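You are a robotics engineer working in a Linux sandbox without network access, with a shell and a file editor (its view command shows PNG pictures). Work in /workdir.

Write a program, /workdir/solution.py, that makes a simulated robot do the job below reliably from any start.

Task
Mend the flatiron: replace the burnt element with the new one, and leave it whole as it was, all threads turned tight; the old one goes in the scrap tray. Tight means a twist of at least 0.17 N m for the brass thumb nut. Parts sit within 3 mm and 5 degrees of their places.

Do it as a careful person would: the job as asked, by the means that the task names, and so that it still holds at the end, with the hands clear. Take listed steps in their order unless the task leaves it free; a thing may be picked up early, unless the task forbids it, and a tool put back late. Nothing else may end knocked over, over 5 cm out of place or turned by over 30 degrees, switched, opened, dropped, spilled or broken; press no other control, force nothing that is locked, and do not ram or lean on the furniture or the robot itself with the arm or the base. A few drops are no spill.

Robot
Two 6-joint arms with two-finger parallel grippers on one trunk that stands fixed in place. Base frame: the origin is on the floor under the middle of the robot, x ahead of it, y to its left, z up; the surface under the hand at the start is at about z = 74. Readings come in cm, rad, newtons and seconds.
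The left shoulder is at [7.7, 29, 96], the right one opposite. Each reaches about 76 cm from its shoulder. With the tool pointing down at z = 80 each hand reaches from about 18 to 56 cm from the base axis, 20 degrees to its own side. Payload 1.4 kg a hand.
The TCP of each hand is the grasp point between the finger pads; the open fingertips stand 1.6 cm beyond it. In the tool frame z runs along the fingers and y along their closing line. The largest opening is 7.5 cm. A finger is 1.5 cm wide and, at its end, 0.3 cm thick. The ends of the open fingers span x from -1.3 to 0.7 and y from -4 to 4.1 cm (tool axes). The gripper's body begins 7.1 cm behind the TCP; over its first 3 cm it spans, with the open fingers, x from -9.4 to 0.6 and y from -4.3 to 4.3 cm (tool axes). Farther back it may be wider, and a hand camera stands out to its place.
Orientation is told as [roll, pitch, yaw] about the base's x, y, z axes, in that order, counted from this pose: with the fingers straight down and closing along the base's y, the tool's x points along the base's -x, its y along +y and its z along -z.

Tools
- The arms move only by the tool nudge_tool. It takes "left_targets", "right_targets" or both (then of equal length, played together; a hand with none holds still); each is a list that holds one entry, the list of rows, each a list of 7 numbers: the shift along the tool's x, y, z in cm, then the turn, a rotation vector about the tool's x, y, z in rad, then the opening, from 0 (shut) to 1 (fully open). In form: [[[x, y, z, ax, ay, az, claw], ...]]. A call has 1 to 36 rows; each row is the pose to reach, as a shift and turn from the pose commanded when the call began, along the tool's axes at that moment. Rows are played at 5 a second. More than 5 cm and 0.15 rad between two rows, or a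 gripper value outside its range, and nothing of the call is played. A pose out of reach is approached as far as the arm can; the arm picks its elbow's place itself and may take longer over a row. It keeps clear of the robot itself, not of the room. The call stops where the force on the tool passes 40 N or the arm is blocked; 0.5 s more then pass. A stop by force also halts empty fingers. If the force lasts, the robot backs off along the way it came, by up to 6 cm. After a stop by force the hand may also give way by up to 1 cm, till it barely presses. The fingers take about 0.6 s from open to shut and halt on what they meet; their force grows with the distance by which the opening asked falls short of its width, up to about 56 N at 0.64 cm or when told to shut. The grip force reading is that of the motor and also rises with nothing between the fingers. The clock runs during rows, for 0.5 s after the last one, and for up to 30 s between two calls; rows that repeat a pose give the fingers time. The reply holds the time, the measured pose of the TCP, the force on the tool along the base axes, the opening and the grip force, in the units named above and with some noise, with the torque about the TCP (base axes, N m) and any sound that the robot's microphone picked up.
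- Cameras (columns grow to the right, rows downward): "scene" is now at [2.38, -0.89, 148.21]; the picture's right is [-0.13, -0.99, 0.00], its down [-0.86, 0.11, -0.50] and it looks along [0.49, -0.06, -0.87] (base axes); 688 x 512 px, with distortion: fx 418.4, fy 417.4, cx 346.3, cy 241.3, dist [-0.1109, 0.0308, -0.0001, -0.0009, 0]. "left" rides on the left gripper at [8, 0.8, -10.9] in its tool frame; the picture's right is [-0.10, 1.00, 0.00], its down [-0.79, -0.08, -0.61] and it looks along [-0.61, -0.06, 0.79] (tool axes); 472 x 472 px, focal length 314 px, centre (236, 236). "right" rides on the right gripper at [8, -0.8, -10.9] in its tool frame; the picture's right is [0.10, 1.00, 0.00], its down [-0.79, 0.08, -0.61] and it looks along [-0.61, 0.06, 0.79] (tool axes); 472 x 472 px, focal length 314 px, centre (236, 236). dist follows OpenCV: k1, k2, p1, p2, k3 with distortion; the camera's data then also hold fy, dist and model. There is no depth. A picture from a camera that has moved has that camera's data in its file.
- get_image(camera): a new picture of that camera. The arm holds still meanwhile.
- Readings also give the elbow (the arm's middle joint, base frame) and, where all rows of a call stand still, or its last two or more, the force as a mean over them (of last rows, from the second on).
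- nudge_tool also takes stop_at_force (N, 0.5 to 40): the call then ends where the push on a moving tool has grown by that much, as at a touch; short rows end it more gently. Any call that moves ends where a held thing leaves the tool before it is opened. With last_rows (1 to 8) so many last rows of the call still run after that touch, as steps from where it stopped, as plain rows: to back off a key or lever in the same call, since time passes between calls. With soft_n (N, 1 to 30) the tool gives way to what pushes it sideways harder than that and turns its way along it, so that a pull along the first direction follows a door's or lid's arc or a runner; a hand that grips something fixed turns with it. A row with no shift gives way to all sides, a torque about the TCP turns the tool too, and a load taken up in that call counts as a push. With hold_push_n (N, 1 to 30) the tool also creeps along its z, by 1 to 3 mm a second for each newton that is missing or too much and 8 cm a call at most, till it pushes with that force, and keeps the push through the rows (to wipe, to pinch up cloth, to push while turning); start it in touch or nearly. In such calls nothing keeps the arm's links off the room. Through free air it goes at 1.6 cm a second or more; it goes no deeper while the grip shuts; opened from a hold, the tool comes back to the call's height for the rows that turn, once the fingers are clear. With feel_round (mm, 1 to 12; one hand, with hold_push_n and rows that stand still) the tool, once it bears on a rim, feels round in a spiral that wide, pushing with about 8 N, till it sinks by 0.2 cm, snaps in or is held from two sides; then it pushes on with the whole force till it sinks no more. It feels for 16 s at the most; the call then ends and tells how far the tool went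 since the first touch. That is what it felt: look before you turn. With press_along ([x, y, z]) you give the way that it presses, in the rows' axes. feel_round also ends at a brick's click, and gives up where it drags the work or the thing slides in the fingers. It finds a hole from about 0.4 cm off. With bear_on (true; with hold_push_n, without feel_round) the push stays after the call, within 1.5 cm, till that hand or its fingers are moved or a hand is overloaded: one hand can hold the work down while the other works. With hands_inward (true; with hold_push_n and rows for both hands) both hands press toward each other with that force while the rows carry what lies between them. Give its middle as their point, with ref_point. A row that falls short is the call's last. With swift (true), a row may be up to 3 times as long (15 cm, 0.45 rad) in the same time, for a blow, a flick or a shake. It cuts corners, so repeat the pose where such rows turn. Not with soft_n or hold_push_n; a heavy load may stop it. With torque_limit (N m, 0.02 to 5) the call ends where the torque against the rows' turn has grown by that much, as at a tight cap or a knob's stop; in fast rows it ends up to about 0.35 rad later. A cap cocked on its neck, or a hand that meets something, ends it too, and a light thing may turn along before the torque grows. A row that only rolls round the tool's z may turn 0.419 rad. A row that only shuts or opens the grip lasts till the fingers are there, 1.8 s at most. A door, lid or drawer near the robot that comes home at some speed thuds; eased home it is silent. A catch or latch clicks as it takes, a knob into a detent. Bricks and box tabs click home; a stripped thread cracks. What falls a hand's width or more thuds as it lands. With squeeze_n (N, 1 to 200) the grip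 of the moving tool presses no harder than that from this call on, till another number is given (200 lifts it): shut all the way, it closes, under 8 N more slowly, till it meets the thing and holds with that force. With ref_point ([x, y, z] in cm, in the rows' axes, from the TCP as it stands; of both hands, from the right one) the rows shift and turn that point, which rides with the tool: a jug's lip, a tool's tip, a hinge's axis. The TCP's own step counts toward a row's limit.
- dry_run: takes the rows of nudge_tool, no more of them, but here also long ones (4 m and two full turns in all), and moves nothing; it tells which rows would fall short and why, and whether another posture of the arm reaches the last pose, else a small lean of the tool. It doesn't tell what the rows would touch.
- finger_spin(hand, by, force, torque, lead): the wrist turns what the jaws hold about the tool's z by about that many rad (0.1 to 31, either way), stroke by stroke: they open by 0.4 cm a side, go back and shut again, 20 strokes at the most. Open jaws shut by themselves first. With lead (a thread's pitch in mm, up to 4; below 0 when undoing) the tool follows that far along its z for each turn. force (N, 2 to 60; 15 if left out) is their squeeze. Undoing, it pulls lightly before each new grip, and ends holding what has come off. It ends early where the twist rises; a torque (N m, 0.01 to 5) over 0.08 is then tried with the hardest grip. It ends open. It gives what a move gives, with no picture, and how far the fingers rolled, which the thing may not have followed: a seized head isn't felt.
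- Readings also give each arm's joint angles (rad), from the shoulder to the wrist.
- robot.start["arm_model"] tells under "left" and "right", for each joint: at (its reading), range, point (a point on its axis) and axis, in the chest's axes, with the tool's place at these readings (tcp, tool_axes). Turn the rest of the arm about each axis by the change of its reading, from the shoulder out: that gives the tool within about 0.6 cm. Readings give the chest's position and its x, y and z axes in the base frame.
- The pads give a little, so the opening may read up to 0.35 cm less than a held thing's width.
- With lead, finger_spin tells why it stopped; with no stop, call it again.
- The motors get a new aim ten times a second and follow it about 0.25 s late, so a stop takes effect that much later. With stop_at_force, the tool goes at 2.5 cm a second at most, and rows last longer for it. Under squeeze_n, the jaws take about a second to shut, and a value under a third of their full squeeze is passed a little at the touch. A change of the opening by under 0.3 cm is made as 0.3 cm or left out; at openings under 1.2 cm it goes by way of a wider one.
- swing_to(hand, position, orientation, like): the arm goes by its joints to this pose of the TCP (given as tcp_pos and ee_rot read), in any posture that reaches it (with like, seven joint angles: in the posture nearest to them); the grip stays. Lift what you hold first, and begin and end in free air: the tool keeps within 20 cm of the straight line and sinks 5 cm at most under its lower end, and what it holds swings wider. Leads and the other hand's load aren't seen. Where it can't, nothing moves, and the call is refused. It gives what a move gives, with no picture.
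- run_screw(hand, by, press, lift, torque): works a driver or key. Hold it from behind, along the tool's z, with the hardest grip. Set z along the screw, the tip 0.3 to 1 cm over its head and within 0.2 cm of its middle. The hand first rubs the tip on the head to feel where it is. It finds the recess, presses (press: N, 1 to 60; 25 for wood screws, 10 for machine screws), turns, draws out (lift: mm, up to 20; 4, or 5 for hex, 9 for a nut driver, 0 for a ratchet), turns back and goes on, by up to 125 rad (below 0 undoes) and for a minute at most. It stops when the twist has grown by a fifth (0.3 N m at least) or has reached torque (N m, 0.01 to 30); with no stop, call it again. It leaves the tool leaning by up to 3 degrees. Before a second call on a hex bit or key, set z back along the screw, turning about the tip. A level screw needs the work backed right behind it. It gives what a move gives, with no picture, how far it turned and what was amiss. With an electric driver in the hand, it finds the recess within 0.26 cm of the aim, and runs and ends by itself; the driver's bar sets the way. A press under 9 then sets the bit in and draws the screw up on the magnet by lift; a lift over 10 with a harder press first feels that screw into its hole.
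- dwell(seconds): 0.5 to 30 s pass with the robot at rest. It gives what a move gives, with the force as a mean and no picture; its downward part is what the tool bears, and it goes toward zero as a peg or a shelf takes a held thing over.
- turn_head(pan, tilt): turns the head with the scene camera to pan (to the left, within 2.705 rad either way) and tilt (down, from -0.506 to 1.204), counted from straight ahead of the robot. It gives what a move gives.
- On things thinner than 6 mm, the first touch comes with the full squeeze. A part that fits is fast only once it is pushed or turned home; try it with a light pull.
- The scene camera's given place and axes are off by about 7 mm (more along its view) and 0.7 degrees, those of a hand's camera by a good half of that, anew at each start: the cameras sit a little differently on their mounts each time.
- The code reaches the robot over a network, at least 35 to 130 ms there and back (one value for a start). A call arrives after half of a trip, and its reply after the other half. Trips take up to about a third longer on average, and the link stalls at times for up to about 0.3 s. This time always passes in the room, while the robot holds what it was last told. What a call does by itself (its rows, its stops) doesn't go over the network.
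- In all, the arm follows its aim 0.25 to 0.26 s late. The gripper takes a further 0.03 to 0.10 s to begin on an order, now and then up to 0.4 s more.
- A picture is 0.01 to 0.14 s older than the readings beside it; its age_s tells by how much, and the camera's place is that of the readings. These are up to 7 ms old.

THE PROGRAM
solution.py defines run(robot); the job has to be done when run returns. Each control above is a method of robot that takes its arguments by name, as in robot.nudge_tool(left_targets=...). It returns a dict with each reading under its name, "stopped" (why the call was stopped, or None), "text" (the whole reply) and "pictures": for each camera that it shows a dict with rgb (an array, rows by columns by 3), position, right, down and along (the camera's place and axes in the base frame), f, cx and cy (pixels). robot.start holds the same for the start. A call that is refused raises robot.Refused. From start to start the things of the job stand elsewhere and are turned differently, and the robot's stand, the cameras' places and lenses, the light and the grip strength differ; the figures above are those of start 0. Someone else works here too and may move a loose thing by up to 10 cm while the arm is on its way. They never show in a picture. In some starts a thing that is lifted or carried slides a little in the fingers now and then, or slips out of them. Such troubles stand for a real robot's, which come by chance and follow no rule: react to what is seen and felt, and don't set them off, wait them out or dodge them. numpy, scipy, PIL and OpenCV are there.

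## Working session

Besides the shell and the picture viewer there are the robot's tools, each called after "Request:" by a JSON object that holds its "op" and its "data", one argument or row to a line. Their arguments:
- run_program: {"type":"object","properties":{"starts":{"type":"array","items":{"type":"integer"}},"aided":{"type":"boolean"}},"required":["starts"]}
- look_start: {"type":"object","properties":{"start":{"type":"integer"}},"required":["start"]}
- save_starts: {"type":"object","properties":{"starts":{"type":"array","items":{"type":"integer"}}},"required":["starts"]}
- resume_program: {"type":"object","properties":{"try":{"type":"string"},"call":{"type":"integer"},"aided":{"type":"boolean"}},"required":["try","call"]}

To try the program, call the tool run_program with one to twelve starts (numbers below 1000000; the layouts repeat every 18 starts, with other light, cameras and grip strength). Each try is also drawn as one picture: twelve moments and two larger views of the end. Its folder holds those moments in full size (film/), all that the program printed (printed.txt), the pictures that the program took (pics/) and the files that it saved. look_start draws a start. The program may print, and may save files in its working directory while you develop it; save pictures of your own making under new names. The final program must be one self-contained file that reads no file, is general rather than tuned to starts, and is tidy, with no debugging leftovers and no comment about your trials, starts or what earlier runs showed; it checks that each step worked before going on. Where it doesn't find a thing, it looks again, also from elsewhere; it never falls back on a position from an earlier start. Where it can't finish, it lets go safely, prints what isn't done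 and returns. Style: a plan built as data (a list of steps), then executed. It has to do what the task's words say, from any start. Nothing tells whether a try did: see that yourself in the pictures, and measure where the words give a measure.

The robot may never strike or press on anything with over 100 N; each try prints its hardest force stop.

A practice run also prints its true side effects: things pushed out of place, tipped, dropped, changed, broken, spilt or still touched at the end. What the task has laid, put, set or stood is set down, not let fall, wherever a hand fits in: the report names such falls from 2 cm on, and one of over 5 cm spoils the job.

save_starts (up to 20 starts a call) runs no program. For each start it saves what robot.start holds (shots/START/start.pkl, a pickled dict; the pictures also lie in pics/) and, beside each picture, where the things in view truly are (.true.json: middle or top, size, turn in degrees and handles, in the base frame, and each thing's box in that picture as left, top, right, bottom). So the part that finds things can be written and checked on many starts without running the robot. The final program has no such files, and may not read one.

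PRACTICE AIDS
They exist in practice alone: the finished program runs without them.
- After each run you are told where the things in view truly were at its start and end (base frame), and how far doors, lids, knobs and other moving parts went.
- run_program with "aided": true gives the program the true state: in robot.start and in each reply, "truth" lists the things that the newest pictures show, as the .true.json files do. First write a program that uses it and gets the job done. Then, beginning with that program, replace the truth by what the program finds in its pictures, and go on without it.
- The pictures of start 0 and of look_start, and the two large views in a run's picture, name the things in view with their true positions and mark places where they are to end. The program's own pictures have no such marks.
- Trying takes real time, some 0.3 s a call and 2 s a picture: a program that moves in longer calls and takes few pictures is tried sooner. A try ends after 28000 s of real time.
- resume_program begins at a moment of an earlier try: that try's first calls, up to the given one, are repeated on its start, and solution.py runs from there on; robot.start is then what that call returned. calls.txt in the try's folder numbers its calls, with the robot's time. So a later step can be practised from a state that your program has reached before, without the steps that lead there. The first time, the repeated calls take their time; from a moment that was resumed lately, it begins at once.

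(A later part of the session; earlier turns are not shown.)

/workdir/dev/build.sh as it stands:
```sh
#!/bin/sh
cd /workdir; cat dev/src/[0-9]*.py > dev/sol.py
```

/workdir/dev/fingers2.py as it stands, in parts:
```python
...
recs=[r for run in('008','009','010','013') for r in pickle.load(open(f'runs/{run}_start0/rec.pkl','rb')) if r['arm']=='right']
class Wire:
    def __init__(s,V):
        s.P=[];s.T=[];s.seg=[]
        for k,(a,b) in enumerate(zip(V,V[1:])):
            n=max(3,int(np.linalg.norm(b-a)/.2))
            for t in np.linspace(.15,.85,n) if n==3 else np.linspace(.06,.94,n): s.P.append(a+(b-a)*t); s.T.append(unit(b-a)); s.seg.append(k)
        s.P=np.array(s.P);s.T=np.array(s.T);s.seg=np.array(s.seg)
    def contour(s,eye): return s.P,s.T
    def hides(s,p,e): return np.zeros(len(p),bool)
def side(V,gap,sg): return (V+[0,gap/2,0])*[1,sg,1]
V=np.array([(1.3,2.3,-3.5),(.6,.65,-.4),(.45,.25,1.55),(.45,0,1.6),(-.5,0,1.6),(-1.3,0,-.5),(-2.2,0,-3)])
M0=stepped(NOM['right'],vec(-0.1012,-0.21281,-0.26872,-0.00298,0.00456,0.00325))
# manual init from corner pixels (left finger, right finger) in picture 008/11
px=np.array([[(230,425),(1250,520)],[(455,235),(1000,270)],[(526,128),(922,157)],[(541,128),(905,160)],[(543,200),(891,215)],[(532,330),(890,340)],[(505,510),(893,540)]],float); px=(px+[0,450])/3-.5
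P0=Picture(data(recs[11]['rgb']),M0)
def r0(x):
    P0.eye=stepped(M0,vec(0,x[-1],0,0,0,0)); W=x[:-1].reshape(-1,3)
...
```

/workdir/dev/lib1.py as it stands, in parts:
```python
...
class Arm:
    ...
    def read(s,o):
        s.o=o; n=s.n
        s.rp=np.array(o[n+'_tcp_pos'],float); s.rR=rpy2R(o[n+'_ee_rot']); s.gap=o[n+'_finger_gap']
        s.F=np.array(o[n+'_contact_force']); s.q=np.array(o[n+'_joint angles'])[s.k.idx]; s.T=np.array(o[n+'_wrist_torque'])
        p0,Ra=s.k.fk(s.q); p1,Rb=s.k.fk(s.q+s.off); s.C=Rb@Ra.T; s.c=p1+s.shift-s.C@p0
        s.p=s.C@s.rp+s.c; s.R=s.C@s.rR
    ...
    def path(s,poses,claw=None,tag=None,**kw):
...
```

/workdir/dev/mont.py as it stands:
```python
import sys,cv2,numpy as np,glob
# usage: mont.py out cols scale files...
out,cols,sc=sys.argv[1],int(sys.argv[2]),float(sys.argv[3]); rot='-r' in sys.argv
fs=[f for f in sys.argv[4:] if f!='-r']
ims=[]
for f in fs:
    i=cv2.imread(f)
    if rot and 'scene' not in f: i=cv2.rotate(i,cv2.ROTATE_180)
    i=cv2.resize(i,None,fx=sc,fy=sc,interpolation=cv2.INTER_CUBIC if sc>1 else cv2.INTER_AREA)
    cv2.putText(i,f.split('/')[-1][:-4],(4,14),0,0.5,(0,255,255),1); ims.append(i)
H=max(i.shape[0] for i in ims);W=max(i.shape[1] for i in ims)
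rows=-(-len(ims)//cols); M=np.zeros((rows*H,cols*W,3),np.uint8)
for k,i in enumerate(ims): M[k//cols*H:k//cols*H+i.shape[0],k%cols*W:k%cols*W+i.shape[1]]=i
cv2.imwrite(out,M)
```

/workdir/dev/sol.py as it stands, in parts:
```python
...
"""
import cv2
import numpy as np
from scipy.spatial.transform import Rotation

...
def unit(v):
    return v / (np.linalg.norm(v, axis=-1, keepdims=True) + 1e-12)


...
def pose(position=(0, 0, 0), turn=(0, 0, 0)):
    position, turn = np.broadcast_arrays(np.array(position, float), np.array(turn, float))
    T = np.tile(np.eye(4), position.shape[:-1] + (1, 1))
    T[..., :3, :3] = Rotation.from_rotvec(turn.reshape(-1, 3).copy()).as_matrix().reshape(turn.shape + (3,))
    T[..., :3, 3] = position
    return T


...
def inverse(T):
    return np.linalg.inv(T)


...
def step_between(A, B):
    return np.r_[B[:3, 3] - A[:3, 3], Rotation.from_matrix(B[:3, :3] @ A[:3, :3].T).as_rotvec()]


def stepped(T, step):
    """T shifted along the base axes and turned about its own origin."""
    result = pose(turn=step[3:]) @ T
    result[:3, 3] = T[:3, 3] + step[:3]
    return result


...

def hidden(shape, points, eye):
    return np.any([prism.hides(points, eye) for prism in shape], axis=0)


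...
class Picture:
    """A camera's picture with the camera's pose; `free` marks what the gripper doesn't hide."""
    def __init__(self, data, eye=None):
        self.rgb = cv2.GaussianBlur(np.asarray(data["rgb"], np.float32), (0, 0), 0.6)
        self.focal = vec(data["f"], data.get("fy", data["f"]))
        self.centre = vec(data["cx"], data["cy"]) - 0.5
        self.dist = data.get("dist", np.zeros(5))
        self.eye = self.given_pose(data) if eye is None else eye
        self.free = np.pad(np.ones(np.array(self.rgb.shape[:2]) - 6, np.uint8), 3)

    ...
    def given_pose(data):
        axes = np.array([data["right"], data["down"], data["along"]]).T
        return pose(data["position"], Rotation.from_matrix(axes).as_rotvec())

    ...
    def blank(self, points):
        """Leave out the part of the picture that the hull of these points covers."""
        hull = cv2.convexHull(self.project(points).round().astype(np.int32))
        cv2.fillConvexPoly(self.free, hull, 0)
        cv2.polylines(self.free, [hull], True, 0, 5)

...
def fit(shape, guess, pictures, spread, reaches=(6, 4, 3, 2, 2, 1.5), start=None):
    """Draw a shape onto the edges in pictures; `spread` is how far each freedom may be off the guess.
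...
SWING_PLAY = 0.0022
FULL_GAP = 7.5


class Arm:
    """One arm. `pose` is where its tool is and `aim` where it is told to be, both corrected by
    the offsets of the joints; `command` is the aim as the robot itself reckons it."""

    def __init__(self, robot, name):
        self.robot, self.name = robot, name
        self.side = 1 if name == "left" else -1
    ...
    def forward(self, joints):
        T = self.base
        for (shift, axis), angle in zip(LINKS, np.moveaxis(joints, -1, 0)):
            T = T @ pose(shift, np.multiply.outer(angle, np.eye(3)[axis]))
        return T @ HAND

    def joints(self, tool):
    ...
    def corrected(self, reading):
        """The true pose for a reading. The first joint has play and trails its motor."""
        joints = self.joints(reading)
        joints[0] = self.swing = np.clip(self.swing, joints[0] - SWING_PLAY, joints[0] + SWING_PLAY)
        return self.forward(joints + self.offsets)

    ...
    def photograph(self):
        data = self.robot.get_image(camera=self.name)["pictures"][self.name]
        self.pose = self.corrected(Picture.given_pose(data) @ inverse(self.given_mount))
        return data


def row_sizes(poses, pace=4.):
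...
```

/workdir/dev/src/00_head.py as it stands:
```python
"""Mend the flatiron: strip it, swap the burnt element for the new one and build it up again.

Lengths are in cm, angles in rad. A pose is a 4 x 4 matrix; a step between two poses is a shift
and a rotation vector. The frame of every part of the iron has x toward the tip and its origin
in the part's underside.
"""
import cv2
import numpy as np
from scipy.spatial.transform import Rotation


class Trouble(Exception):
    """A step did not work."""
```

Request:
{"op": "run_program", "data": {
  "starts": [18,19,21,23,24,25,26,29,31,32,33,35],
  "aided": true
}}

```text
start 18: the program ran to its end; ended at 126 s after 96 calls; force stops 0; side effects: none; picture: runs/016_start18/film.png
truly, at the start (base frame, cm): soleplate middle [40.8, -5.1, 80.9], turned -92.0 degrees; new element middle [43.8, -39.2, 76.6], turned -91.0 degrees; chrome cover middle [40.8, -5.1, 78.0], turned -92.0 degrees; red heat knob middle [40.8, -4.2, 80.9], turned -92.0 degrees; black iron handle middle [40.8, -3.9, 82.9], turned -92.0 degrees; brass thumb nut middle [40.9, 0.5, 86.3], turned -92.0 degrees; brass thumb nut middle [40.7, -8.9, 86.3], turned -92.0 degrees; scrap top [43.5, 20.1, 75.3], turned -91.0 degrees; iron repair board middle [34.2, -8.8, 74.8], turned -91.0 degrees; scrap tray middle [43.5, 20.1, 76.3], turned -91.0 degrees; iron leaflet middle [59.9, -9.1, 87.3], turned -91.0 degrees
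truly, at the end (base frame, cm): soleplate middle [40.8, -5.1, 80.9], turned -92.0 degrees; new element middle [43.8, -39.2, 76.6], turned -91.0 degrees; chrome cover middle [40.8, -5.1, 78.0], turned -92.0 degrees; red heat knob middle [40.8, -4.2, 80.9], turned -92.0 degrees; black iron handle middle [40.8, -3.9, 82.9], turned -92.0 degrees; brass thumb nut middle [40.9, 0.5, 86.3], turned -92.0 degrees; brass thumb nut middle [40.7, -8.9, 86.3], turned -92.0 degrees; scrap top [43.5, 20.1, 75.3], turned -91.0 degrees; scrap tray middle [43.5, 20.1, 76.3], turned -91.0 degrees; iron repair board middle [34.2, -8.8, 74.8], turned -91.0 degrees
left 465 1798722449.1137967
right 670 1798722493.7662168

start 19: the program ran to its end; ended at 139 s after 96 calls; force stops 0; side effects: none; picture: runs/016_start19/film.png
truly, at the start (base frame, cm): soleplate middle [35.2, -12.1, 80.9], turned -50.0 degrees; new element middle [51.2, -46.2, 76.6], turned -87.0 degrees; chrome cover middle [35.2, -12.1, 78.0], turned -50.0 degrees; red heat knob middle [34.6, -11.4, 80.9], turned -50.0 degrees; black iron handle middle [34.4, -11.2, 82.9], turned -50.0 degrees; brass thumb nut middle [31.5, -7.8, 86.3], turned -50.0 degrees; brass thumb nut middle [37.6, -14.9, 86.3], turned -50.0 degrees; scrap top [46.9, 12.9, 75.3], turned -87.0 degrees; iron repair board middle [39.5, -16.5, 74.8], turned -87.0 degrees; scrap tray middle [46.9, 12.9, 76.3], turned -87.0 degrees; iron leaflet middle [65.2, -15.1, 87.3], turned -87.0 degrees
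truly, at the end (base frame, cm): soleplate middle [35.2, -12.1, 80.9], turned -50.0 degrees; new element middle [51.2, -46.2, 76.6], turned -87.0 degrees; chrome cover middle [35.2, -12.1, 78.0], turned -50.0 degrees; red heat knob middle [34.6, -11.4, 80.9], turned -50.0 degrees; black iron handle middle [34.4, -11.2, 82.9], turned -50.0 degrees; brass thumb nut middle [31.5, -7.8, 86.3], turned -50.0 degrees; brass thumb nut middle [37.6, -14.9, 86.3], turned -50.0 degrees; scrap top [46.9, 12.9, 75.3], turned -87.0 degrees; iron repair board middle [39.5, -16.5, 74.8], turned -87.0 degrees; scrap tray middle [46.9, 12.9, 76.3], turned -87.0 degrees
left 356 1798722423.9649825
right 908 1798722477.2347116

start 21: the program ran to its end; ended at 139 s after 96 calls; force stops 0; side effects: none; picture: runs/016_start21/film.png
truly, at the start (base frame, cm): soleplate middle [41.1, -1.8, 80.9], turned -86.0 degrees; new element middle [55.8, -37.3, 76.6], turned -87.0 degrees; chrome cover middle [41.1, -1.8, 78.0], turned -86.0 degrees; red heat knob middle [41.0, -0.9, 80.9], turned -86.0 degrees; black iron handle middle [41.0, -0.6, 82.9], turned -86.0 degrees; brass thumb nut middle [40.7, 3.8, 86.3], turned -86.0 degrees; brass thumb nut middle [41.3, -5.6, 86.3], turned -86.0 degrees; scrap top [51.9, 21.9, 75.3], turned -87.0 degrees; iron repair board middle [44.3, -7.5, 74.8], turned -87.0 degrees; scrap tray middle [51.9, 21.9, 76.3], turned -87.0 degrees; iron leaflet middle [70.0, -6.3, 87.3], turned -87.0 degrees
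truly, at the end (base frame, cm): soleplate middle [41.1, -1.8, 80.9], turned -86.0 degrees; new element middle [55.8, -37.3, 76.6], turned -87.0 degrees; chrome cover middle [41.1, -1.8, 78.0], turned -86.0 degrees; red heat knob middle [41.0, -0.9, 80.9], turned -86.0 degrees; black iron handle middle [41.0, -0.6, 82.9], turned -86.0 degrees; brass thumb nut middle [40.7, 3.8, 86.3], turned -86.0 degrees; brass thumb nut middle [41.3, -5.6, 86.3], turned -86.0 degrees; scrap top [51.9, 21.9, 75.3], turned -87.0 degrees; scrap tray middle [51.9, 21.9, 76.3], turned -87.0 degrees
left 544 1798722396.5782921
right 818 1798722455.1325784

start 23: the program crashed; ended at 56 s after 43 calls; force stops 0; side effects: none; picture: runs/016_start23/film.png
truly, at the start (base frame, cm): soleplate middle [42.3, -11.0, 80.9], turned -93.0 degrees; new element middle [57.0, -47.4, 76.6], turned -93.0 degrees; chrome cover middle [42.3, -11.0, 78.0], turned -93.0 degrees; red heat knob middle [42.4, -10.1, 80.9], turned -93.0 degrees; black iron handle middle [42.4, -9.8, 82.9], turned -93.0 degrees; brass thumb nut middle [42.6, -5.4, 86.3], turned -93.0 degrees; brass thumb nut middle [42.1, -14.8, 86.3], turned -93.0 degrees; scrap top [59.0, 11.8, 75.3], turned -93.0 degrees; iron repair board middle [48.5, -16.7, 74.8], turned -93.0 degrees; scrap tray middle [59.0, 11.8, 76.3], turned -93.0 degrees
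truly, at the end (base frame, cm): soleplate middle [42.3, -11.0, 80.9], turned -93.0 degrees; new element middle [57.0, -47.4, 76.6], turned -93.0 degrees; chrome cover middle [42.3, -11.0, 78.0], turned -93.0 degrees; red heat knob middle [42.4, -10.1, 80.9], turned -93.0 degrees; black iron handle middle [42.4, -9.8, 82.9], turned -93.0 degrees; brass thumb nut middle [42.6, -5.4, 86.3], turned -93.0 degrees; brass thumb nut middle [42.1, -14.8, 86.3], turned -93.0 degrees; iron repair board middle [48.5, -16.7, 74.8], turned -93.0 degrees; scrap tray middle [59.0, 11.8, 76.3], turned -93.0 degrees; iron leaflet middle [74.2, -18.0, 87.3], turned -93.0 degrees
left 265 1798722422.2013965
Traceback (most recent call last):
  File "solution.py", line 403, in run
    p=point(fr(name),0,0,z); out=unit((p-a.base[:3,3])*[1,1,0])
            ~~^^^^^^
  File "solution.py", line 383, in <lambda>
    fr=lambda n: flat(*T[n]['centre'][:2],74.9,np.radians(T[n]['yaw']))
                       ~^^^
KeyError: 'scrap tray'

start 24: the program crashed; ended at 57 s after 43 calls; force stops 0; side effects: none; picture: runs/016_start24/film.png
truly, at the start (base frame, cm): soleplate middle [42.1, -13.1, 80.9], turned -45.0 degrees; new element middle [54.9, -47.5, 76.6], turned -88.0 degrees; chrome cover middle [42.1, -13.1, 78.0], turned -45.0 degrees; red heat knob middle [41.5, -12.4, 80.9], turned -45.0 degrees; black iron handle middle [41.3, -12.2, 82.9], turned -45.0 degrees; brass thumb nut middle [38.1, -9.1, 86.3], turned -45.0 degrees; brass thumb nut middle [44.8, -15.7, 86.3], turned -45.0 degrees; scrap top [51.6, 11.7, 75.3], turned -88.0 degrees; iron repair board middle [43.7, -17.6, 74.8], turned -88.0 degrees; scrap tray middle [51.6, 11.7, 76.3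], turned -88.0 degrees; iron leaflet middle [69.4, -16.6, 87.3], turned -88.0 degrees
truly, at the end (base frame, cm): soleplate middle [42.1, -13.1, 80.9], turned -45.0 degrees; new element middle [54.9, -47.5, 76.6], turned -88.0 degrees; chrome cover middle [42.1, -13.1, 78.0], turned -45.0 degrees; red heat knob middle [41.5, -12.4, 80.9], turned -45.0 degrees; black iron handle middle [41.3, -12.2, 82.9], turned -45.0 degrees; brass thumb nut middle [38.1, -9.1, 86.3], turned -45.0 degrees; brass thumb nut middle [44.8, -15.7, 86.3], turned -45.0 degrees; iron repair board middle [43.7, -17.6, 74.8], turned -88.0 degrees; scrap tray middle [51.6, 11.7, 76.3], turned -88.0 degrees; iron leaflet middle [69.4, -16.6, 87.3], turned -88.0 degrees
left 317 1798722422.2780921
Traceback (most recent call last):
  File "solution.py", line 403, in run
    p=point(fr(name),0,0,z); out=unit((p-a.base[:3,3])*[1,1,0])
            ~~^^^^^^
  File "solution.py", line 383, in <lambda>
    fr=lambda n: flat(*T[n]['centre'][:2],74.9,np.radians(T[n]['yaw']))
                       ~^^^
KeyError: 'scrap tray'

start 25: the program crashed; ended at 57 s after 43 calls; force stops 0; side effects: none; picture: runs/016_start25/film.png
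truly, at the start (base frame, cm): soleplate middle [49.0, -13.0, 80.9], turned -84.0 degrees; new element middle [58.4, -47.9, 76.6], turned -90.0 degrees; chrome cover middle [49.0, -13.0, 78.0], turned -84.0 degrees; red heat knob middle [49.0, -12.1, 80.9], turned -84.0 degrees; black iron handle middle [48.9, -11.9, 82.9], turned -84.0 degrees; brass thumb nut middle [48.5, -7.5, 86.3], turned -84.0 degrees; brass thumb nut middle [49.4, -16.8, 86.3], turned -84.0 degrees; scrap top [57.2, 11.4, 75.3], turned -90.0 degrees; iron repair board middle [48.3, -17.6, 74.8], turned -90.0 degrees; scrap tray middle [57.2, 11.4, 76.3], turned -90.0 degrees
truly, at the end (base frame, cm): soleplate middle [49.0, -13.0, 80.9], turned -84.0 degrees; new element middle [58.4, -47.9, 76.6], turned -90.0 degrees; chrome cover middle [49.0, -13.0, 78.0], turned -84.0 degrees; red heat knob middle [49.0, -12.1, 80.9], turned -84.0 degrees; black iron handle middle [48.9, -11.9, 82.9], turned -84.0 degrees; brass thumb nut middle [48.5, -7.5, 86.3], turned -84.0 degrees; brass thumb nut middle [49.4, -16.8, 86.3], turned -84.0 degrees; iron repair board middle [48.3, -17.6, 74.8], turned -90.0 degrees; scrap tray middle [57.2, 11.4, 76.3], turned -90.0 degrees; iron leaflet middle [74.0, -17.5, 87.3], turned -90.0 degrees
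left 270 1798722449.5624285
Traceback (most recent call last):
  File "solution.py", line 403, in run
    p=point(fr(name),0,0,z); out=unit((p-a.base[:3,3])*[1,1,0])
            ~~^^^^^^
  File "solution.py", line 383, in <lambda>
    fr=lambda n: flat(*T[n]['centre'][:2],74.9,np.radians(T[n]['yaw']))
                       ~^^^
KeyError: 'scrap tray'

start 26: the program crashed; ended at 6 s after 3 calls; force stops 0; side effects: none; picture: runs/016_start26/film.png
truly, at the start (base frame, cm): soleplate middle [45.9, 2.5, 80.9], turned -98.0 degrees; new element middle [47.0, -32.7, 76.6], turned -94.0 degrees; chrome cover middle [45.9, 2.5, 78.0], turned -98.0 degrees; red heat knob middle [46.1, 3.4, 80.9], turned -98.0 degrees; black iron handle middle [46.1, 3.6, 82.9], turned -98.0 degrees; brass thumb nut middle [46.7, 8.0, 86.3], turned -98.0 degrees; brass thumb nut middle [45.4, -1.3, 86.3], turned -98.0 degrees; scrap top [50.6, 26.5, 75.3], turned -94.0 degrees; iron repair board middle [39.3, -1.7, 74.8], turned -94.0 degrees; scrap tray middle [50.6, 26.5, 76.3], turned -94.0 degrees; iron leaflet middle [65.0, -3.7, 87.3], turned -94.0 degrees
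truly, at the end (base frame, cm): soleplate middle [45.9, 2.5, 80.9], turned -98.0 degrees; new element middle [47.0, -32.7, 76.6], turned -94.0 degrees; chrome cover middle [45.9, 2.5, 78.0], turned -98.0 degrees; red heat knob middle [46.1, 3.4, 80.9], turned -98.0 degrees; black iron handle middle [46.1, 3.6, 82.9], turned -98.0 degrees; brass thumb nut middle [46.7, 8.0, 86.3], turned -98.0 degrees; brass thumb nut middle [45.4, -1.3, 86.3], turned -98.0 degrees; scrap top [50.6, 26.5, 75.3], turned -94.0 degrees; scrap tray middle [50.6, 26.5, 76.3], turned -94.0 degrees
Traceback (most recent call last):
  File "solution.py", line 384, in run
    board=fr('iron repair board')
  File "solution.py", line 383, in <lambda>
    fr=lambda n: flat(*T[n]['centre'][:2],74.9,np.radians(T[n]['yaw']))
                       ~^^^
KeyError: 'iron repair board'

start 29: the program ran to its end; ended at 121 s after 96 calls; force stops 0; side effects: none; picture: runs/016_start29/film.png
truly, at the start (base frame, cm): soleplate middle [35.6, -12.2, 80.9], turned -72.0 degrees; new element middle [48.0, -47.3, 76.6], turned -85.0 degrees; chrome cover middle [35.6, -12.2, 78.0], turned -72.0 degrees; red heat knob middle [35.3, -11.4, 80.9], turned -72.0 degrees; black iron handle middle [35.2, -11.1, 82.9], turned -72.0 degrees; brass thumb nut middle [33.9, -6.9, 86.3], turned -72.0 degrees; brass thumb nut middle [36.7, -15.8, 86.3], turned -72.0 degrees; scrap top [41.6, 11.7, 75.3], turned -85.0 degrees; iron repair board middle [35.2, -18.0, 74.8], turned -85.0 degrees; scrap tray middle [41.6, 11.7, 76.3], turned -85.0 degrees; iron leaflet middle [60.9, -15.7, 87.3], turned -85.0 degrees
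truly, at the end (base frame, cm): soleplate middle [35.6, -12.2, 80.9], turned -72.0 degrees; new element middle [48.0, -47.3, 76.6], turned -85.0 degrees; chrome cover middle [35.6, -12.2, 78.0], turned -72.0 degrees; red heat knob middle [35.3, -11.4, 80.9], turned -72.0 degrees; black iron handle middle [35.2, -11.1, 82.9], turned -72.0 degrees; brass thumb nut middle [33.9, -6.9, 86.3], turned -72.0 degrees; brass thumb nut middle [36.7, -15.8, 86.3], turned -72.0 degrees; scrap top [41.6, 11.7, 75.3], turned -85.0 degrees; iron repair board middle [35.2, -18.0, 74.8], turned -85.0 degrees; scrap tray middle [41.6, 11.7, 76.3], turned -85.0 degrees
left 327 1798722389.8110316
right 769 1798722446.3918724

start 31: the program ran to its end; ended at 134 s after 96 calls; force stops 0; side effects: none; picture: runs/016_start31/film.png
truly, at the start (base frame, cm): soleplate middle [38.3, -8.5, 80.9], turned -104.0 degrees; new element middle [46.8, -44.3, 76.6], turned -91.0 degrees; chrome cover middle [38.3, -8.5, 78.0], turned -104.0 degrees; red heat knob middle [38.5, -7.7, 80.9], turned -104.0 degrees; black iron handle middle [38.6, -7.4, 82.9], turned -104.0 degrees; brass thumb nut middle [39.7, -3.1, 86.3], turned -104.0 degrees; brass thumb nut middle [37.4, -12.2, 86.3], turned -104.0 degrees; scrap top [47.2, 15.0, 75.3], turned -91.0 degrees; iron repair board middle [37.5, -13.8, 74.8], turned -91.0 degrees; scrap tray middle [47.2, 15.0, 76.3], turned -91.0 degrees; iron leaflet middle [63.2, -14.4, 87.3], turned -91.0 degrees
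truly, at the end (base frame, cm): soleplate middle [38.3, -8.5, 80.9], turned -104.0 degrees; new element middle [46.8, -44.3, 76.6], turned -91.0 degrees; chrome cover middle [38.3, -8.5, 78.0], turned -104.0 degrees; red heat knob middle [38.5, -7.7, 80.9], turned -104.0 degrees; black iron handle middle [38.6, -7.4, 82.9], turned -104.0 degrees; brass thumb nut middle [39.7, -3.1, 86.3], turned -104.0 degrees; brass thumb nut middle [37.4, -12.2, 86.3], turned -104.0 degrees; scrap top [47.2, 15.0, 75.3], turned -91.0 degrees; iron repair board middle [37.5, -13.8, 74.8], turned -91.0 degrees; scrap tray middle [47.2, 15.0, 76.3], turned -91.0 degrees
left 397 1798722394.3650165
right 851 1798722452.8241165

start 32: the program crashed; ended at 55 s after 43 calls; force stops 0; side effects: none; picture: runs/016_start32/film.png
truly, at the start (base frame, cm): soleplate middle [42.7, -3.7, 80.9], turned -140.0 degrees; new element middle [26.8, -38.0, 76.6], turned -138.0 degrees; chrome cover middle [42.7, -3.7, 78.0], turned -140.0 degrees; red heat knob middle [43.4, -3.1, 80.9], turned -140.0 degrees; black iron handle middle [43.6, -2.9, 82.9], turned -140.0 degrees; brass thumb nut middle [47.0, 0.0, 86.3], turned -140.0 degrees; brass thumb nut middle [39.8, -6.1, 86.3], turned -140.0 degrees; scrap top [70.3, 2.2, 75.3], turned -138.0 degrees; iron repair board middle [42.7, -10.4, 74.8], turned -138.0 degrees; iron leaflet middle [59.8, -29.5, 87.3], turned -138.0 degrees
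truly, at the end (base frame, cm): soleplate middle [42.7, -3.7, 80.9], turned -140.0 degrees; new element middle [26.8, -38.0, 76.6], turned -138.0 degrees; thermostat middle [43.4, -3.1, 78.9], turned -140.0 degrees; chrome cover middle [42.7, -3.7, 78.0], turned -140.0 degrees; red heat knob middle [43.4, -3.1, 80.9], turned -140.0 degrees; black iron handle middle [43.6, -2.9, 82.9], turned -140.0 degrees; brass thumb nut middle [47.0, 0.0, 86.3], turned -140.0 degrees; brass thumb nut middle [39.8, -6.1, 86.3], turned -140.0 degrees; scrap top [70.3, 2.2, 75.3], turned -138.0 degrees; iron repair board middle [42.7, -10.4, 74.8], turned -138.0 degrees; scrap tray middle [70.3, 2.2, 76.3], turned -138.0 degrees; iron leaflet middle [59.8, -29.5, 87.3], turned -138.0 degrees
left 286 1798722448.8036282
Traceback (most recent call last):
  File "solution.py", line 403, in run
    p=point(fr(name),0,0,z); out=unit((p-a.base[:3,3])*[1,1,0])
            ~~^^^^^^
  File "solution.py", line 383, in <lambda>
    fr=lambda n: flat(*T[n]['centre'][:2],74.9,np.radians(T[n]['yaw']))
                       ~^^^
KeyError: 'scrap tray'

start 33: the program ran to its end; ended at 133 s after 96 calls; force stops 0; side effects: none; picture: runs/016_start33/film.png
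truly, at the start (base frame, cm): soleplate middle [46.3, -3.3, 80.9], turned -101.0 degrees; new element middle [50.0, -39.1, 76.6], turned -95.0 degrees; chrome cover middle [46.3, -3.3, 78.0], turned -101.0 degrees; red heat knob middle [46.5, -2.4, 80.9], turned -101.0 degrees; black iron handle middle [46.6, -2.1, 82.9], turned -101.0 degrees; brass thumb nut middle [47.5, 2.2, 86.3], turned -101.0 degrees; brass thumb nut middle [45.6, -7.0, 86.3], turned -101.0 degrees; scrap top [54.1, 20.1, 75.3], turned -95.0 degrees; iron repair board middle [42.6, -8.0, 74.8], turned -95.0 degrees; scrap tray middle [54.1, 20.1, 76.3], turned -95.0 degrees; iron leaflet middle [68.3, -10.2, 87.3], turned -95.0 degrees
truly, at the end (base frame, cm): soleplate middle [46.3, -3.3, 80.9], turned -101.0 degrees; new element middle [50.0, -39.1, 76.6], turned -95.0 degrees; chrome cover middle [46.3, -3.3, 78.0], turned -101.0 degrees; red heat knob middle [46.5, -2.4, 80.9], turned -101.0 degrees; black iron handle middle [46.6, -2.1, 82.9], turned -101.0 degrees; brass thumb nut middle [47.5, 2.2, 86.3], turned -101.0 degrees; brass thumb nut middle [45.6, -7.0, 86.3], turned -101.0 degrees; scrap top [54.1, 20.1, 75.3], turned -95.0 degrees; scrap tray middle [54.1, 20.1, 76.3], turned -95.0 degrees; iron repair board middle [42.6, -8.0, 74.8], turned -95.0 degrees
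left 503 1798722392.499662
right 860 1798722450.7523031

start 35: the program crashed; ended at 54 s after 43 calls; force stops 0; side effects: none; picture: runs/016_start35/film.png
truly, at the start (base frame, cm): soleplate middle [48.0, -12.1, 80.9], turned -81.0 degrees; new element middle [61.1, -47.6, 76.6], turned -91.0 degrees; chrome cover middle [48.0, -12.1, 78.0], turned -81.0 degrees; red heat knob middle [47.9, -11.2, 80.9], turned -81.0 degrees; black iron handle middle [47.8, -11.0, 82.9], turned -81.0 degrees; brass thumb nut middle [47.2, -6.6, 86.3], turned -81.0 degrees; brass thumb nut middle [48.6, -15.9, 86.3], turned -81.0 degrees; scrap top [61.4, 11.7, 75.3], turned -91.0 degrees; iron repair board middle [51.8, -17.1, 74.8], turned -91.0 degrees; scrap tray middle [61.4, 11.7, 76.3], turned -91.0 degrees
truly, at the end (base frame, cm): soleplate middle [48.0, -12.1, 80.9], turned -81.0 degrees; new element middle [61.1, -47.6, 76.6], turned -91.0 degrees; chrome cover middle [48.0, -12.1, 78.0], turned -81.0 degrees; red heat knob middle [47.9, -11.2, 80.9], turned -81.0 degrees; black iron handle middle [47.8, -11.0, 82.9], turned -81.0 degrees; brass thumb nut middle [47.2, -6.6, 86.3], turned -81.0 degrees; brass thumb nut middle [48.6, -15.9, 86.3], turned -81.0 degrees; iron repair board middle [51.8, -17.1, 74.8], turned -91.0 degrees; scrap tray middle [61.4, 11.7, 76.3], turned -91.0 degrees; iron leaflet middle [77.5, -17.7, 87.3], turned -91.0 degrees
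left 222 1798722421.4224353
Traceback (most recent call last):
  File "solution.py", line 403, in run
    p=point(fr(name),0,0,z); out=unit((p-a.base[:3,3])*[1,1,0])
            ~~^^^^^^
  File "solution.py", line 383, in <lambda>
    fr=lambda n: flat(*T[n]['centre'][:2],74.9,np.radians(T[n]['yaw']))
                       ~^^^
KeyError: 'scrap tray'
```

```bash
cd /workdir; ls runs/016_start23/pics | head -5; for s in 23 26 32 35 18 29; do cp $(ls runs/016_start$s/pics/*scene.png | sed -n 2p) view/s/scene_r$s.png 2>/dev/null || cp $(ls runs/016_start$s/pics/*scene.png | head -1) view/s/scene_r$s.png; done; python3 dev/mont.py view/m1.png 3 0.8 view/s/scene_r*.png; python3 dev/mont.py view/m2.png 8 0.45 $(ls runs/016_start21/pics/*right.png)
```

```text
000_left.json
000_left.png
000_right.json
000_right.png
000_scene.json
```

View /workdir/view/m1.png

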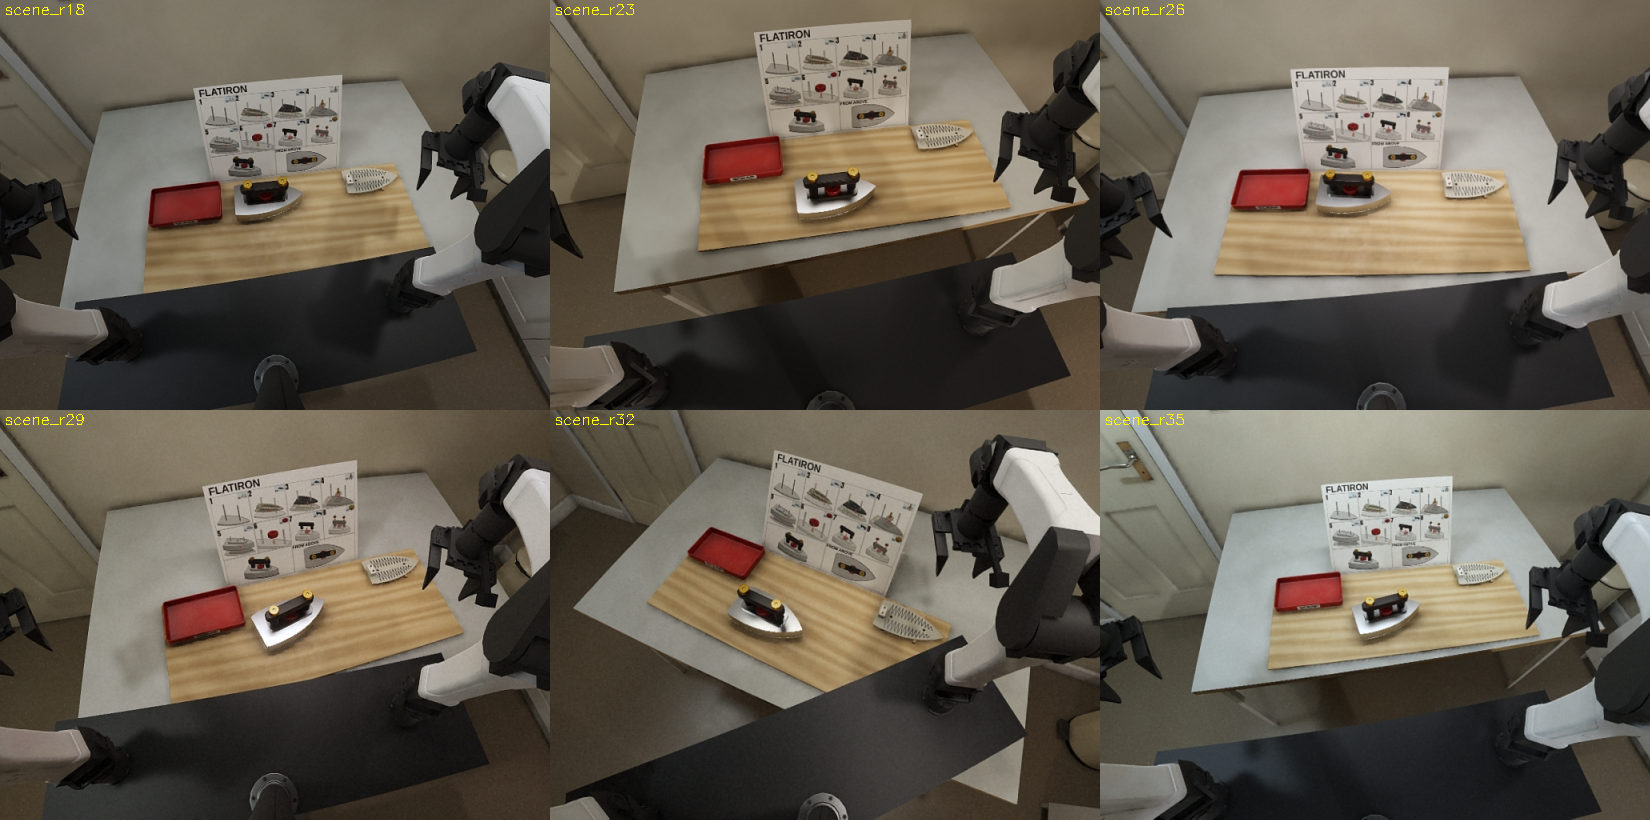

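View /workdir/view/m2.png

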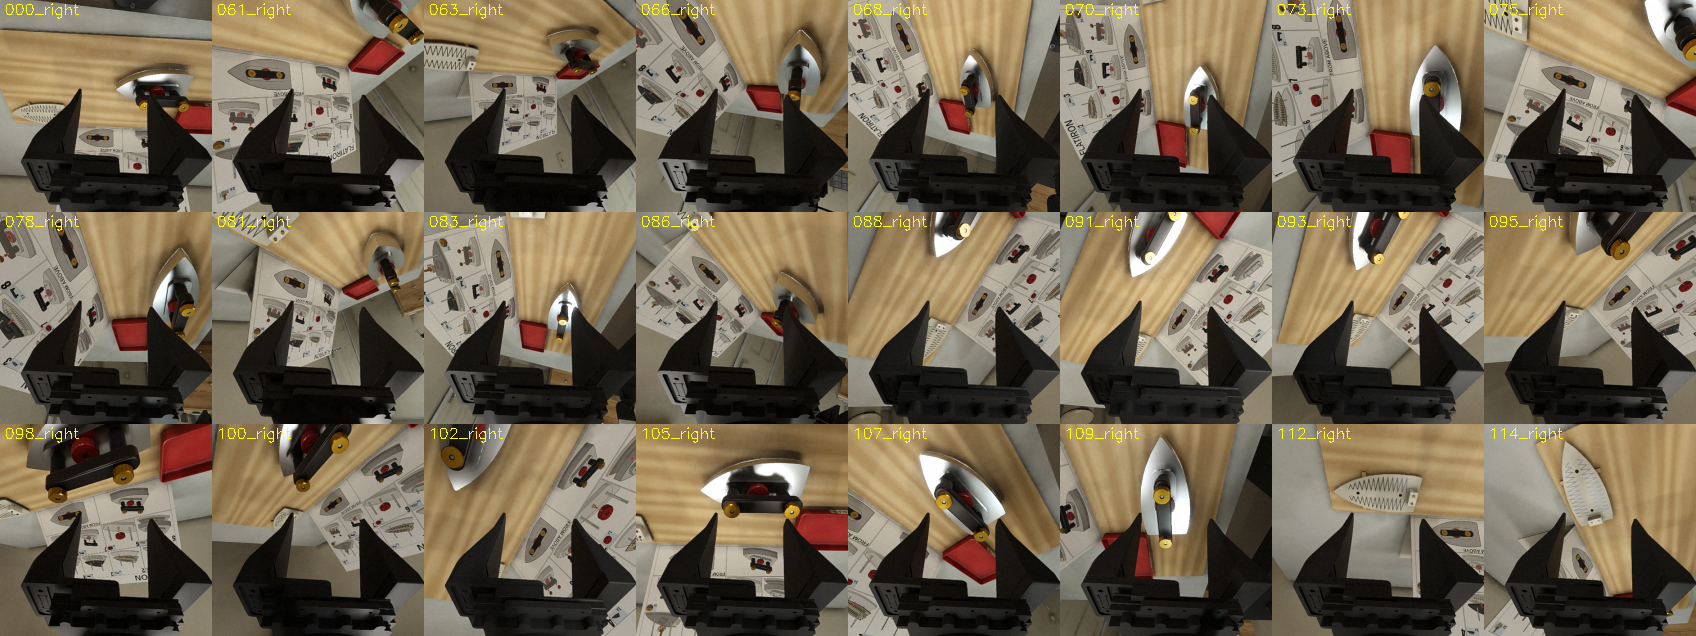

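```bash
cd /workdir; python3 - <<'E'
import re
p='dev/src/20_shapes.py'; s=open(p).read()
s=s.replace('''def hidden(shape''','''class Wire:
    """A chain of straight edges that hides nothing."""

    def __init__(self, corners):
        legs = [np.linspace(a, b, 5 + int(np.linalg.norm(b - a) / 0.2))[1:-1] for a, b in zip(corners, corners[1:])]
        self.points = np.vstack(legs)
        self.tangents = unit(np.vstack([np.gradient(leg, axis=0) for leg in legs]))

    def contour(self, eye):
        return self.points, self.tangents

    def hides(self, points, eye):
        return np.zeros(len(points), bool)


def hidden(shape''')
open(p,'w').write(s)
p='dev/src/40_arm.py'; s=open(p).read()
s=s.replace('''FULL_GAP = 7.5
''','''FULL_GAP = 7.5
FINGER = np.array([(0.843, 2.246, -5.365), (0.719, 0.691, -1.319), (0.65, 0.241, 1.498), (0.558, 0, 1.526),
                   (-0.518, 0, 1.577), (-1.67, 0, 0.16), (-2.834, 0.06, -1.162), (-8, 0, -7), (0.85, 2.3, -7)])


def fingers(gap):
    """The corners of both fingers as the hand's camera sees them, in the tool's frame."""
    return [(FINGER + [0, gap / 2, 0]) * [1, side, 1] for side in (-1, 1)]
''')
s=s.replace('''        return data

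''','''        return self.develop(data)

    def develop(self, data):
        picture = Picture(data, self.mount)
        for finger in fingers(self.gap):
            picture.blank(finger[1:7])
            picture.blank(finger[[0, 1, 6, 7, 8]])
        picture.blank(np.array([(0.8, y, z) for y in (-7, 7) for z in (-5.6, -10)]))
        picture.tool, picture.eye = self.pose, self.pose @ self.mount
        return picture

''')
open(p,'w').write(s)
p='dev/src/30_vision.py'; s=open(p).read()
s=s.replace('''        self.eye = self.given_pose(data) if eye is None else eye
''','''        self.given = self.given_pose(data)
        self.eye = self.given if eye is None else eye
''')
open(p,'w').write(s)
E
cat > dev/src/45_calibration.py <<'E'


# ------------------------------------------------------------------------------- calibration

def features(picture):
    """Keypoints of a picture as rays in the camera's frame, and their descriptors."""
    grey = cv2.cvtColor(picture.rgb, cv2.COLOR_RGB2GRAY)
    grey = np.clip(grey * 150 / np.median(grey[picture.free > 0]), 0, 255).astype(np.uint8)
    sift = cv2.SIFT_create(contrastThreshold=0.02, sigma=1.3, enable_precise_upscale=True)
    keys, descriptors = sift.detectAndCompute(grey, cv2.erode(picture.free, np.ones((9, 9), np.uint8)))
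    if len(keys) < 20:
        return np.zeros((2, 3)), np.zeros((2, 128), np.float32)
    small = np.array([key.size < 14 for key in keys])
    bent = (np.array([key.pt for key in keys])[small] - picture.centre) / picture.focal
    rays = cv2.undistortPoints(bent[:, None], np.eye(3), picture.dist)[:, 0]
    return np.c_[rays, np.ones(len(rays))], descriptors[small]


def matches(pictures):
    """Rays to the same spot from two pictures: the pictures' numbers and the rays, pair by pair."""
    found, numbers, rays = [features(picture) for picture in pictures], [], []
    for i, j in itertools.combinations(range(len(pictures)), 2):
        pairs = np.array([(found[i][0][best.queryIdx], found[j][0][best.trainIdx])
                          for best, next_best in cv2.BFMatcher().knnMatch(found[i][1], found[j][1], k=2)
                          if best.distance < 0.7 * next_best.distance])
        if len(pairs) >= 15:
            agree = cv2.findEssentialMat(pairs[:, 0, :2].copy(), pairs[:, 1, :2].copy(), np.eye(3),
                                         cv2.RANSAC, 0.99, 0.0025)[1]
            if agree is not None and agree.sum() >= 12:
                rays.extend(pairs[agree.ravel() > 0])
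                numbers.extend([(i, j)] * int(agree.sum()))
    return np.array(numbers), np.array(rays)


def ray_misses(eyes, numbers, rays):
    """The angles by which matched rays fail to meet."""
    first, second = np.einsum("nkab,nkb->kna", eyes[numbers][..., :3, :3], unit(rays))
    baseline = eyes[numbers[:, 0], :3, 3] - eyes[numbers[:, 1], :3, 3]
    one, other = np.cross(baseline, first), np.cross(baseline, second)
    return (one * second).sum(1) / np.sqrt((one ** 2 + other ** 2).sum(1))
E
sed -i 's/^import cv2/import itertools\n\nimport cv2/; s/^from scipy.spatial/from scipy.optimize import least_squares\nfrom scipy.spatial/' dev/src/00_head.py
sh dev/build.sh; cat > dev/t2.py <<'E'
import sys,pickle,time; sys.path.insert(0,'dev')
from sol import *
np.set_printoptions(precision=2,suppress=True,linewidth=200)
def load(run):
    start,rec=pickle.load(open(f'runs/{run}/rec.pkl','rb'))
    class R: pass
    R.start=start; A={n:Arm(R,n) for n in('left','right')}
    for n,a in A.items():
        rs=[r for r in rec if r['arm']==n]
        a.mount=a.given_mount=stepped(a.given_mount,np.mean([step_between(a.given_mount,inverse(r['reading'])@Picture.given_pose(r['pic'])) for r in rs],0))
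        T,q,c=fit([Wire(f[:7]) for f in fingers(rs[0]['gap'])],np.eye(4),[Picture(r['pic'],a.mount) for r in rs[:12:3]],[.3]*3+[.005]*3,(20,15,10,6,4,3,2))
        a.mount=inverse(T)@a.mount; a.q=q
    for r in rec:
        if r['arm']=='scene': r['P']=Picture(r['pic']); continue
        a=A[r['arm']]; a.gap=r['gap']; a.pose=a.corrected(Picture.given_pose(r['pic'])@inverse(a.given_mount)); r['P']=a.develop(r['pic'])
    return start,rec,A
if __name__=='__main__':
  for run in sys.argv[1:]:
    start,rec,A=load(run); rec=rec[:-1]
    t=time.time(); num,rays=matches([r['P'] for r in rec]); print(run,len(num),time.time()-t,np.bincount(num.ravel())[0],[(a.q.round(2),step_between(a.given_mount,a.mount)*[1,1,1,57,57,57]) for a in A.values()])
    pickle.dump((num,rays),open(f'dev/m_{run}.pkl','wb'))
    P=rec[30]['P']; im=P.rgb.copy(); im[P.free==0]+=[0,60,0]; P=rec[3]['P']; im2=P.rgb.copy(); im2[P.free==0]+=[0,60,0]; cv2.imwrite('view/m1.png',np.hstack([im,im2])[...,::-1])
E
python3 dev/t2.py 016_start{18,19,21,29,31,33}
```

```text
016_start18 38364 32.5372428894043 1205 [(np.float32(0.98), array([-0.24, -0.34,  0.53, -0.31,  0.04,  0.14])), (np.float32(0.98), array([ 0.15, -0.22, -0.04, -0.18,  0.25,  0.14]))]
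016_start19 40188 26.04791760444641 1341 [(np.float32(0.95), array([ 0.2 ,  0.24,  0.14, -0.02,  0.19, -0.33])), (np.float32(0.96), array([-0.  , -0.03,  0.17,  0.43, -0.2 , -0.08]))]
016_start21 44840 33.56517720222473 970 [(np.float32(0.99), array([-0.47, -0.03,  0.24, -0.09,  0.05, -0.06])), (np.float32(0.51), array([-0.02, -0.33, -0.12,  0.74, -0.65, -0.56]))]
016_start29 40892 36.116342544555664 1262 [(np.float32(0.98), array([-0.39, -0.21,  0.14,  0.05,  0.17, -0.14])), (np.float32(0.98), array([-0.05,  0.23, -0.35,  0.01,  0.05,  0.24]))]
016_start31 37197 33.80821108818054 972 [(np.float32(0.97), array([-0.14, -0.07,  0.48,  0.14,  0.09, -0.21])), (np.float32(0.77), array([-1.01,  0.12,  0.68,  0.77, -0.24,  0.5 ]))]
016_start33 46319 29.43160367012024 936 [(np.float32(0.98), array([-0.27, -0.44,  0.53,  0.02,  0.3 , -0.24])), (np.float32(0.98), array([-0.27, -0.16,  0.99, -0.02,  0.12, -0.06]))][ WARN:0@33.246] global loadsave.cpp:1063 imwrite_ Unsupported depth image for selected encoder is fallbacked to CV_8U.
```

View /workdir/view/m1.png

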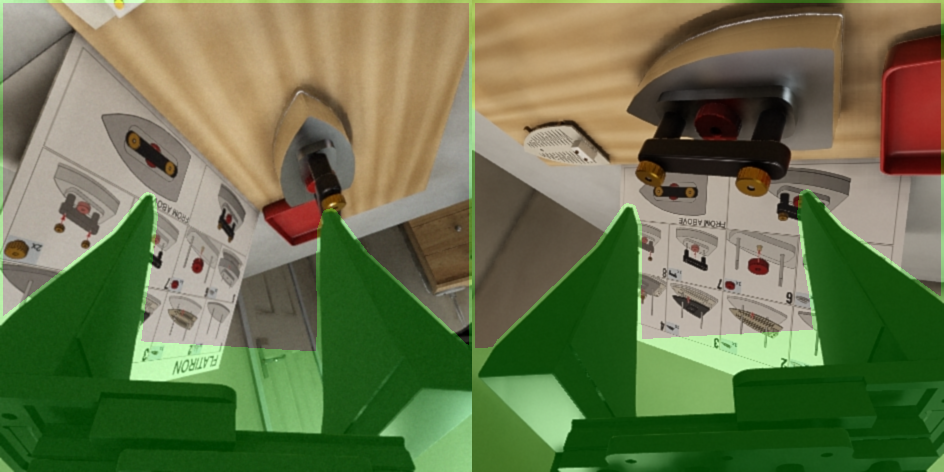

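```bash
cd /workdir; sed -i "s/\[Picture(r\['pic'\],a.mount) for r in rs\[:12:3\]\],\[.3\]\*3+\[.005\]\*3,(20,15,10,6,4,3,2))/[Picture({**rs[0]['pic'],'rgb':np.mean([r['pic']['rgb'] for r in rs[:18]],0)},a.mount)],[.6]*3+[.01]*3,(30,20,15,10,6,4,3,2))/" dev/t2.py; cat > dev/t3.py <<'E'
from t2 import *
def solve(rec,A,num,rays,use,extra=0,verbose=False,sub=6000):
    keep=np.isin(num,use).all(1); num=num[keep]; rays=rays[keep]
    k=max(1,len(num)//sub); num=num[::k]; rays=rays[::k]
    arms=list(A.values()); idx=[[i for i,r in enumerate(rec) if r['arm']==a.name] for a in arms]
    Q=[a.joints(np.array([rec[i]['P'].tool for i in ii])) for a,ii in zip(arms,idx)]
    def eyes(x):
        E=np.zeros((len(rec),4,4)); E[0]=stepped(rec[0]['P'].given,x[:6])
        for a,ii,q,y in zip(arms,idx,Q,x[6:].reshape(2,-1)):
            E[ii]=pose(y[12:15])@a.forward(q+y[:6])@stepped(a.mount,y[6:12])
        return E
    sig=np.r_[[.7]*3,[.012]*3,np.tile([.025]*3+[.045]*3+[.1]*3+[.004]*3+[extra+1e-3]*3,2)]
    x=np.zeros(len(sig))
    for sc in(.05,.01,.002,.001):
        def res(x):
            e=ray_misses(eyes(x*sig),num,rays)/sc
            return np.r_[np.arctan(e)*np.sqrt(600/len(e)),x]
        s=least_squares(res,x,max_nfev=8); x=s.x
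    sd=np.sqrt(np.diag(np.linalg.inv(s.jac.T@s.jac)))*sig
    return x*sig,eyes(x*sig),np.median(np.abs(ray_misses(eyes(x*sig),num,rays)))*314,sd
U=np.r_[[57.3]*6,[1]*3,[57.3]*3,[1]*3]
if __name__=='__main__':
  for run in sys.argv[1:]:
    start,rec,A=load(run); rec=rec[:-1]; num,rays=pickle.load(open(f'dev/m_{run}.pkl','rb'))
    print(run,[a.q for a in A.values()])
    for n,extra in((99,0),(10,0)):
        use=[i for i,r in enumerate(rec) if r['tag']=='scene' or n==99 or(r['tag'][:3]=='cal' and int(r['tag'][3:])<n)]
        t=time.time(); x,E,med,sd=solve(rec,A,num,rays,use,extra)
        print(n,'med %.2f t %.1f'%(med,time.time()-t),'L',(x[6:21]*U)[:12],'R',(x[21:]*U)[:12])
        if n==99: pickle.dump((x,E),open(f'dev/x_{run}.pkl','wb'))
  print('sd',sd[21:]*U)
E
python3 dev/t3.py 016_start{18,19,21,29,31,33}
```

```text
016_start18 [np.float32(1.0), np.float32(0.9934211)]
99 med 0.31 t 2.1 L [ 0.42  1.14  0.22  2.35 -1.74  4.22  0.03  0.02 -0.1   0.1  -0.1   0.01] R [ 1.75  1.46 -0.25  0.15  1.31 -0.39  0.01  0.03 -0.26 -0.07 -0.15 -0.04]
10 med 0.33 t 2.4 L [ 0.23  2.1  -2.87  5.3  -1.89  3.88 -0.03  0.18 -0.06  0.33 -0.18 -0.17] R [ 1.89  1.01 -0.46  0.36  1.35 -0.28  0.07  0.06 -0.2  -0.02 -0.16 -0.08]
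016_start19 [np.float32(0.9934211), np.float32(0.9934211)]
99 med 0.32 t 2.3 L [ 1.84  1.93 -1.51  5.86  0.37  5.22 -0.03  0.03 -0.29  0.06 -0.25  0.  ] R [ 0.54  0.85 -0.12  0.01 -3.91 -0.63 -0.01 -0.02 -0.24 -0.11 -0.19  0.02]
10 med 0.25 t 3.8 L [ 1.87  1.56 -0.93  5.25  0.3   5.71 -0.02 -0.02 -0.16  0.03 -0.21  0.06] R [ 0.23  0.82 -0.23  0.1  -3.93 -0.77 -0.04 -0.03 -0.22 -0.11 -0.12  0.03]
016_start21 [np.float32(0.9934211), np.float32(1.0)]
99 med 0.35 t 2.1 L [-3.23  0.81 -0.29 -1.15 -3.5   1.07  0.11 -0.05 -0.24 -0.03 -0.27  0.07] R [-2.4   1.69 -0.7   4.39 -1.02 -0.62 -0.11 -0.04 -0.21 -0.29 -0.05  0.06]
10 med 0.25 t 3.9 L [-3.04  0.58 -0.1  -1.29 -3.5   0.81  0.02 -0.06 -0.17 -0.05 -0.22  0.07] R [-2.27  1.54 -1.11  4.74 -0.91 -1.14 -0.22 -0.1  -0.03 -0.41  0.16  0.14]
016_start29 [np.float32(0.9934211), np.float32(0.9934211)]
99 med 0.43 t 2.1 L [ 1.1   1.5  -0.65 -0.96  0.67 -0.14  0.14 -0.03 -0.34 -0.01 -0.17  0.04] R [-0.27  0.8   0.04 -2.71 -1.84  0.23 -0.05 -0.04 -0.2  -0.09 -0.01  0.05]
10 med 0.29 t 2.6 L [ 1.22  1.21 -0.52 -0.96  0.72 -0.12  0.05 -0.05 -0.23 -0.06 -0.04  0.06] R [-0.22  0.94 -0.62 -2.15 -1.84  0.19 -0.11  0.   -0.05 -0.02 -0.01  0.  ]
016_start31 [np.float32(0.9934211), np.float32(1.0)]
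99 med 0.35 t 2.1 L [ 0.68  1.4  -0.68  3.19  2.61  4.69 -0.02 -0.06 -0.2  -0.03 -0.21  0.1 ] R [-0.18  0.77  0.22  2.27 -0.1  -0.9  -0.06  0.05 -0.19  0.06 -0.   -0.05]
10 med 0.27 t 2.6 L [ 0.82  1.71 -0.96  3.13  2.56  5.13  0.07 -0.11 -0.17 -0.02 -0.26  0.16] R [-0.32  0.76  0.35  2.06 -0.08 -0.75 -0.05  0.03 -0.18  0.02 -0.02 -0.04]
016_start33 [np.float32(1.0), np.float32(1.0)]
99 med 0.37 t 2.3 L [ 2.87  1.42 -0.92  6.26  0.57 -0.64 -0.03 -0.01 -0.15 -0.05 -0.07  0.  ] R [ 1.37  0.69 -0.13  0.34 -1.41  2.33 -0.11  0.08 -0.12 -0.01 -0.11 -0.06]
10 med 0.27 t 2.9 L [ 3.06  1.41 -1.    6.22  0.44  0.04 -0.06  0.04 -0.13  0.09 -0.11 -0.04] R [ 1.4   0.52 -0.27  0.49 -1.41  2.4  -0.22  0.05 -0.04 -0.09 -0.04 -0.02]
sd [0.05 0.08 0.08 0.09 0.01 0.22 0.03 0.05 0.06 0.05 0.05 0.21 0.   0.   0.  ]
```

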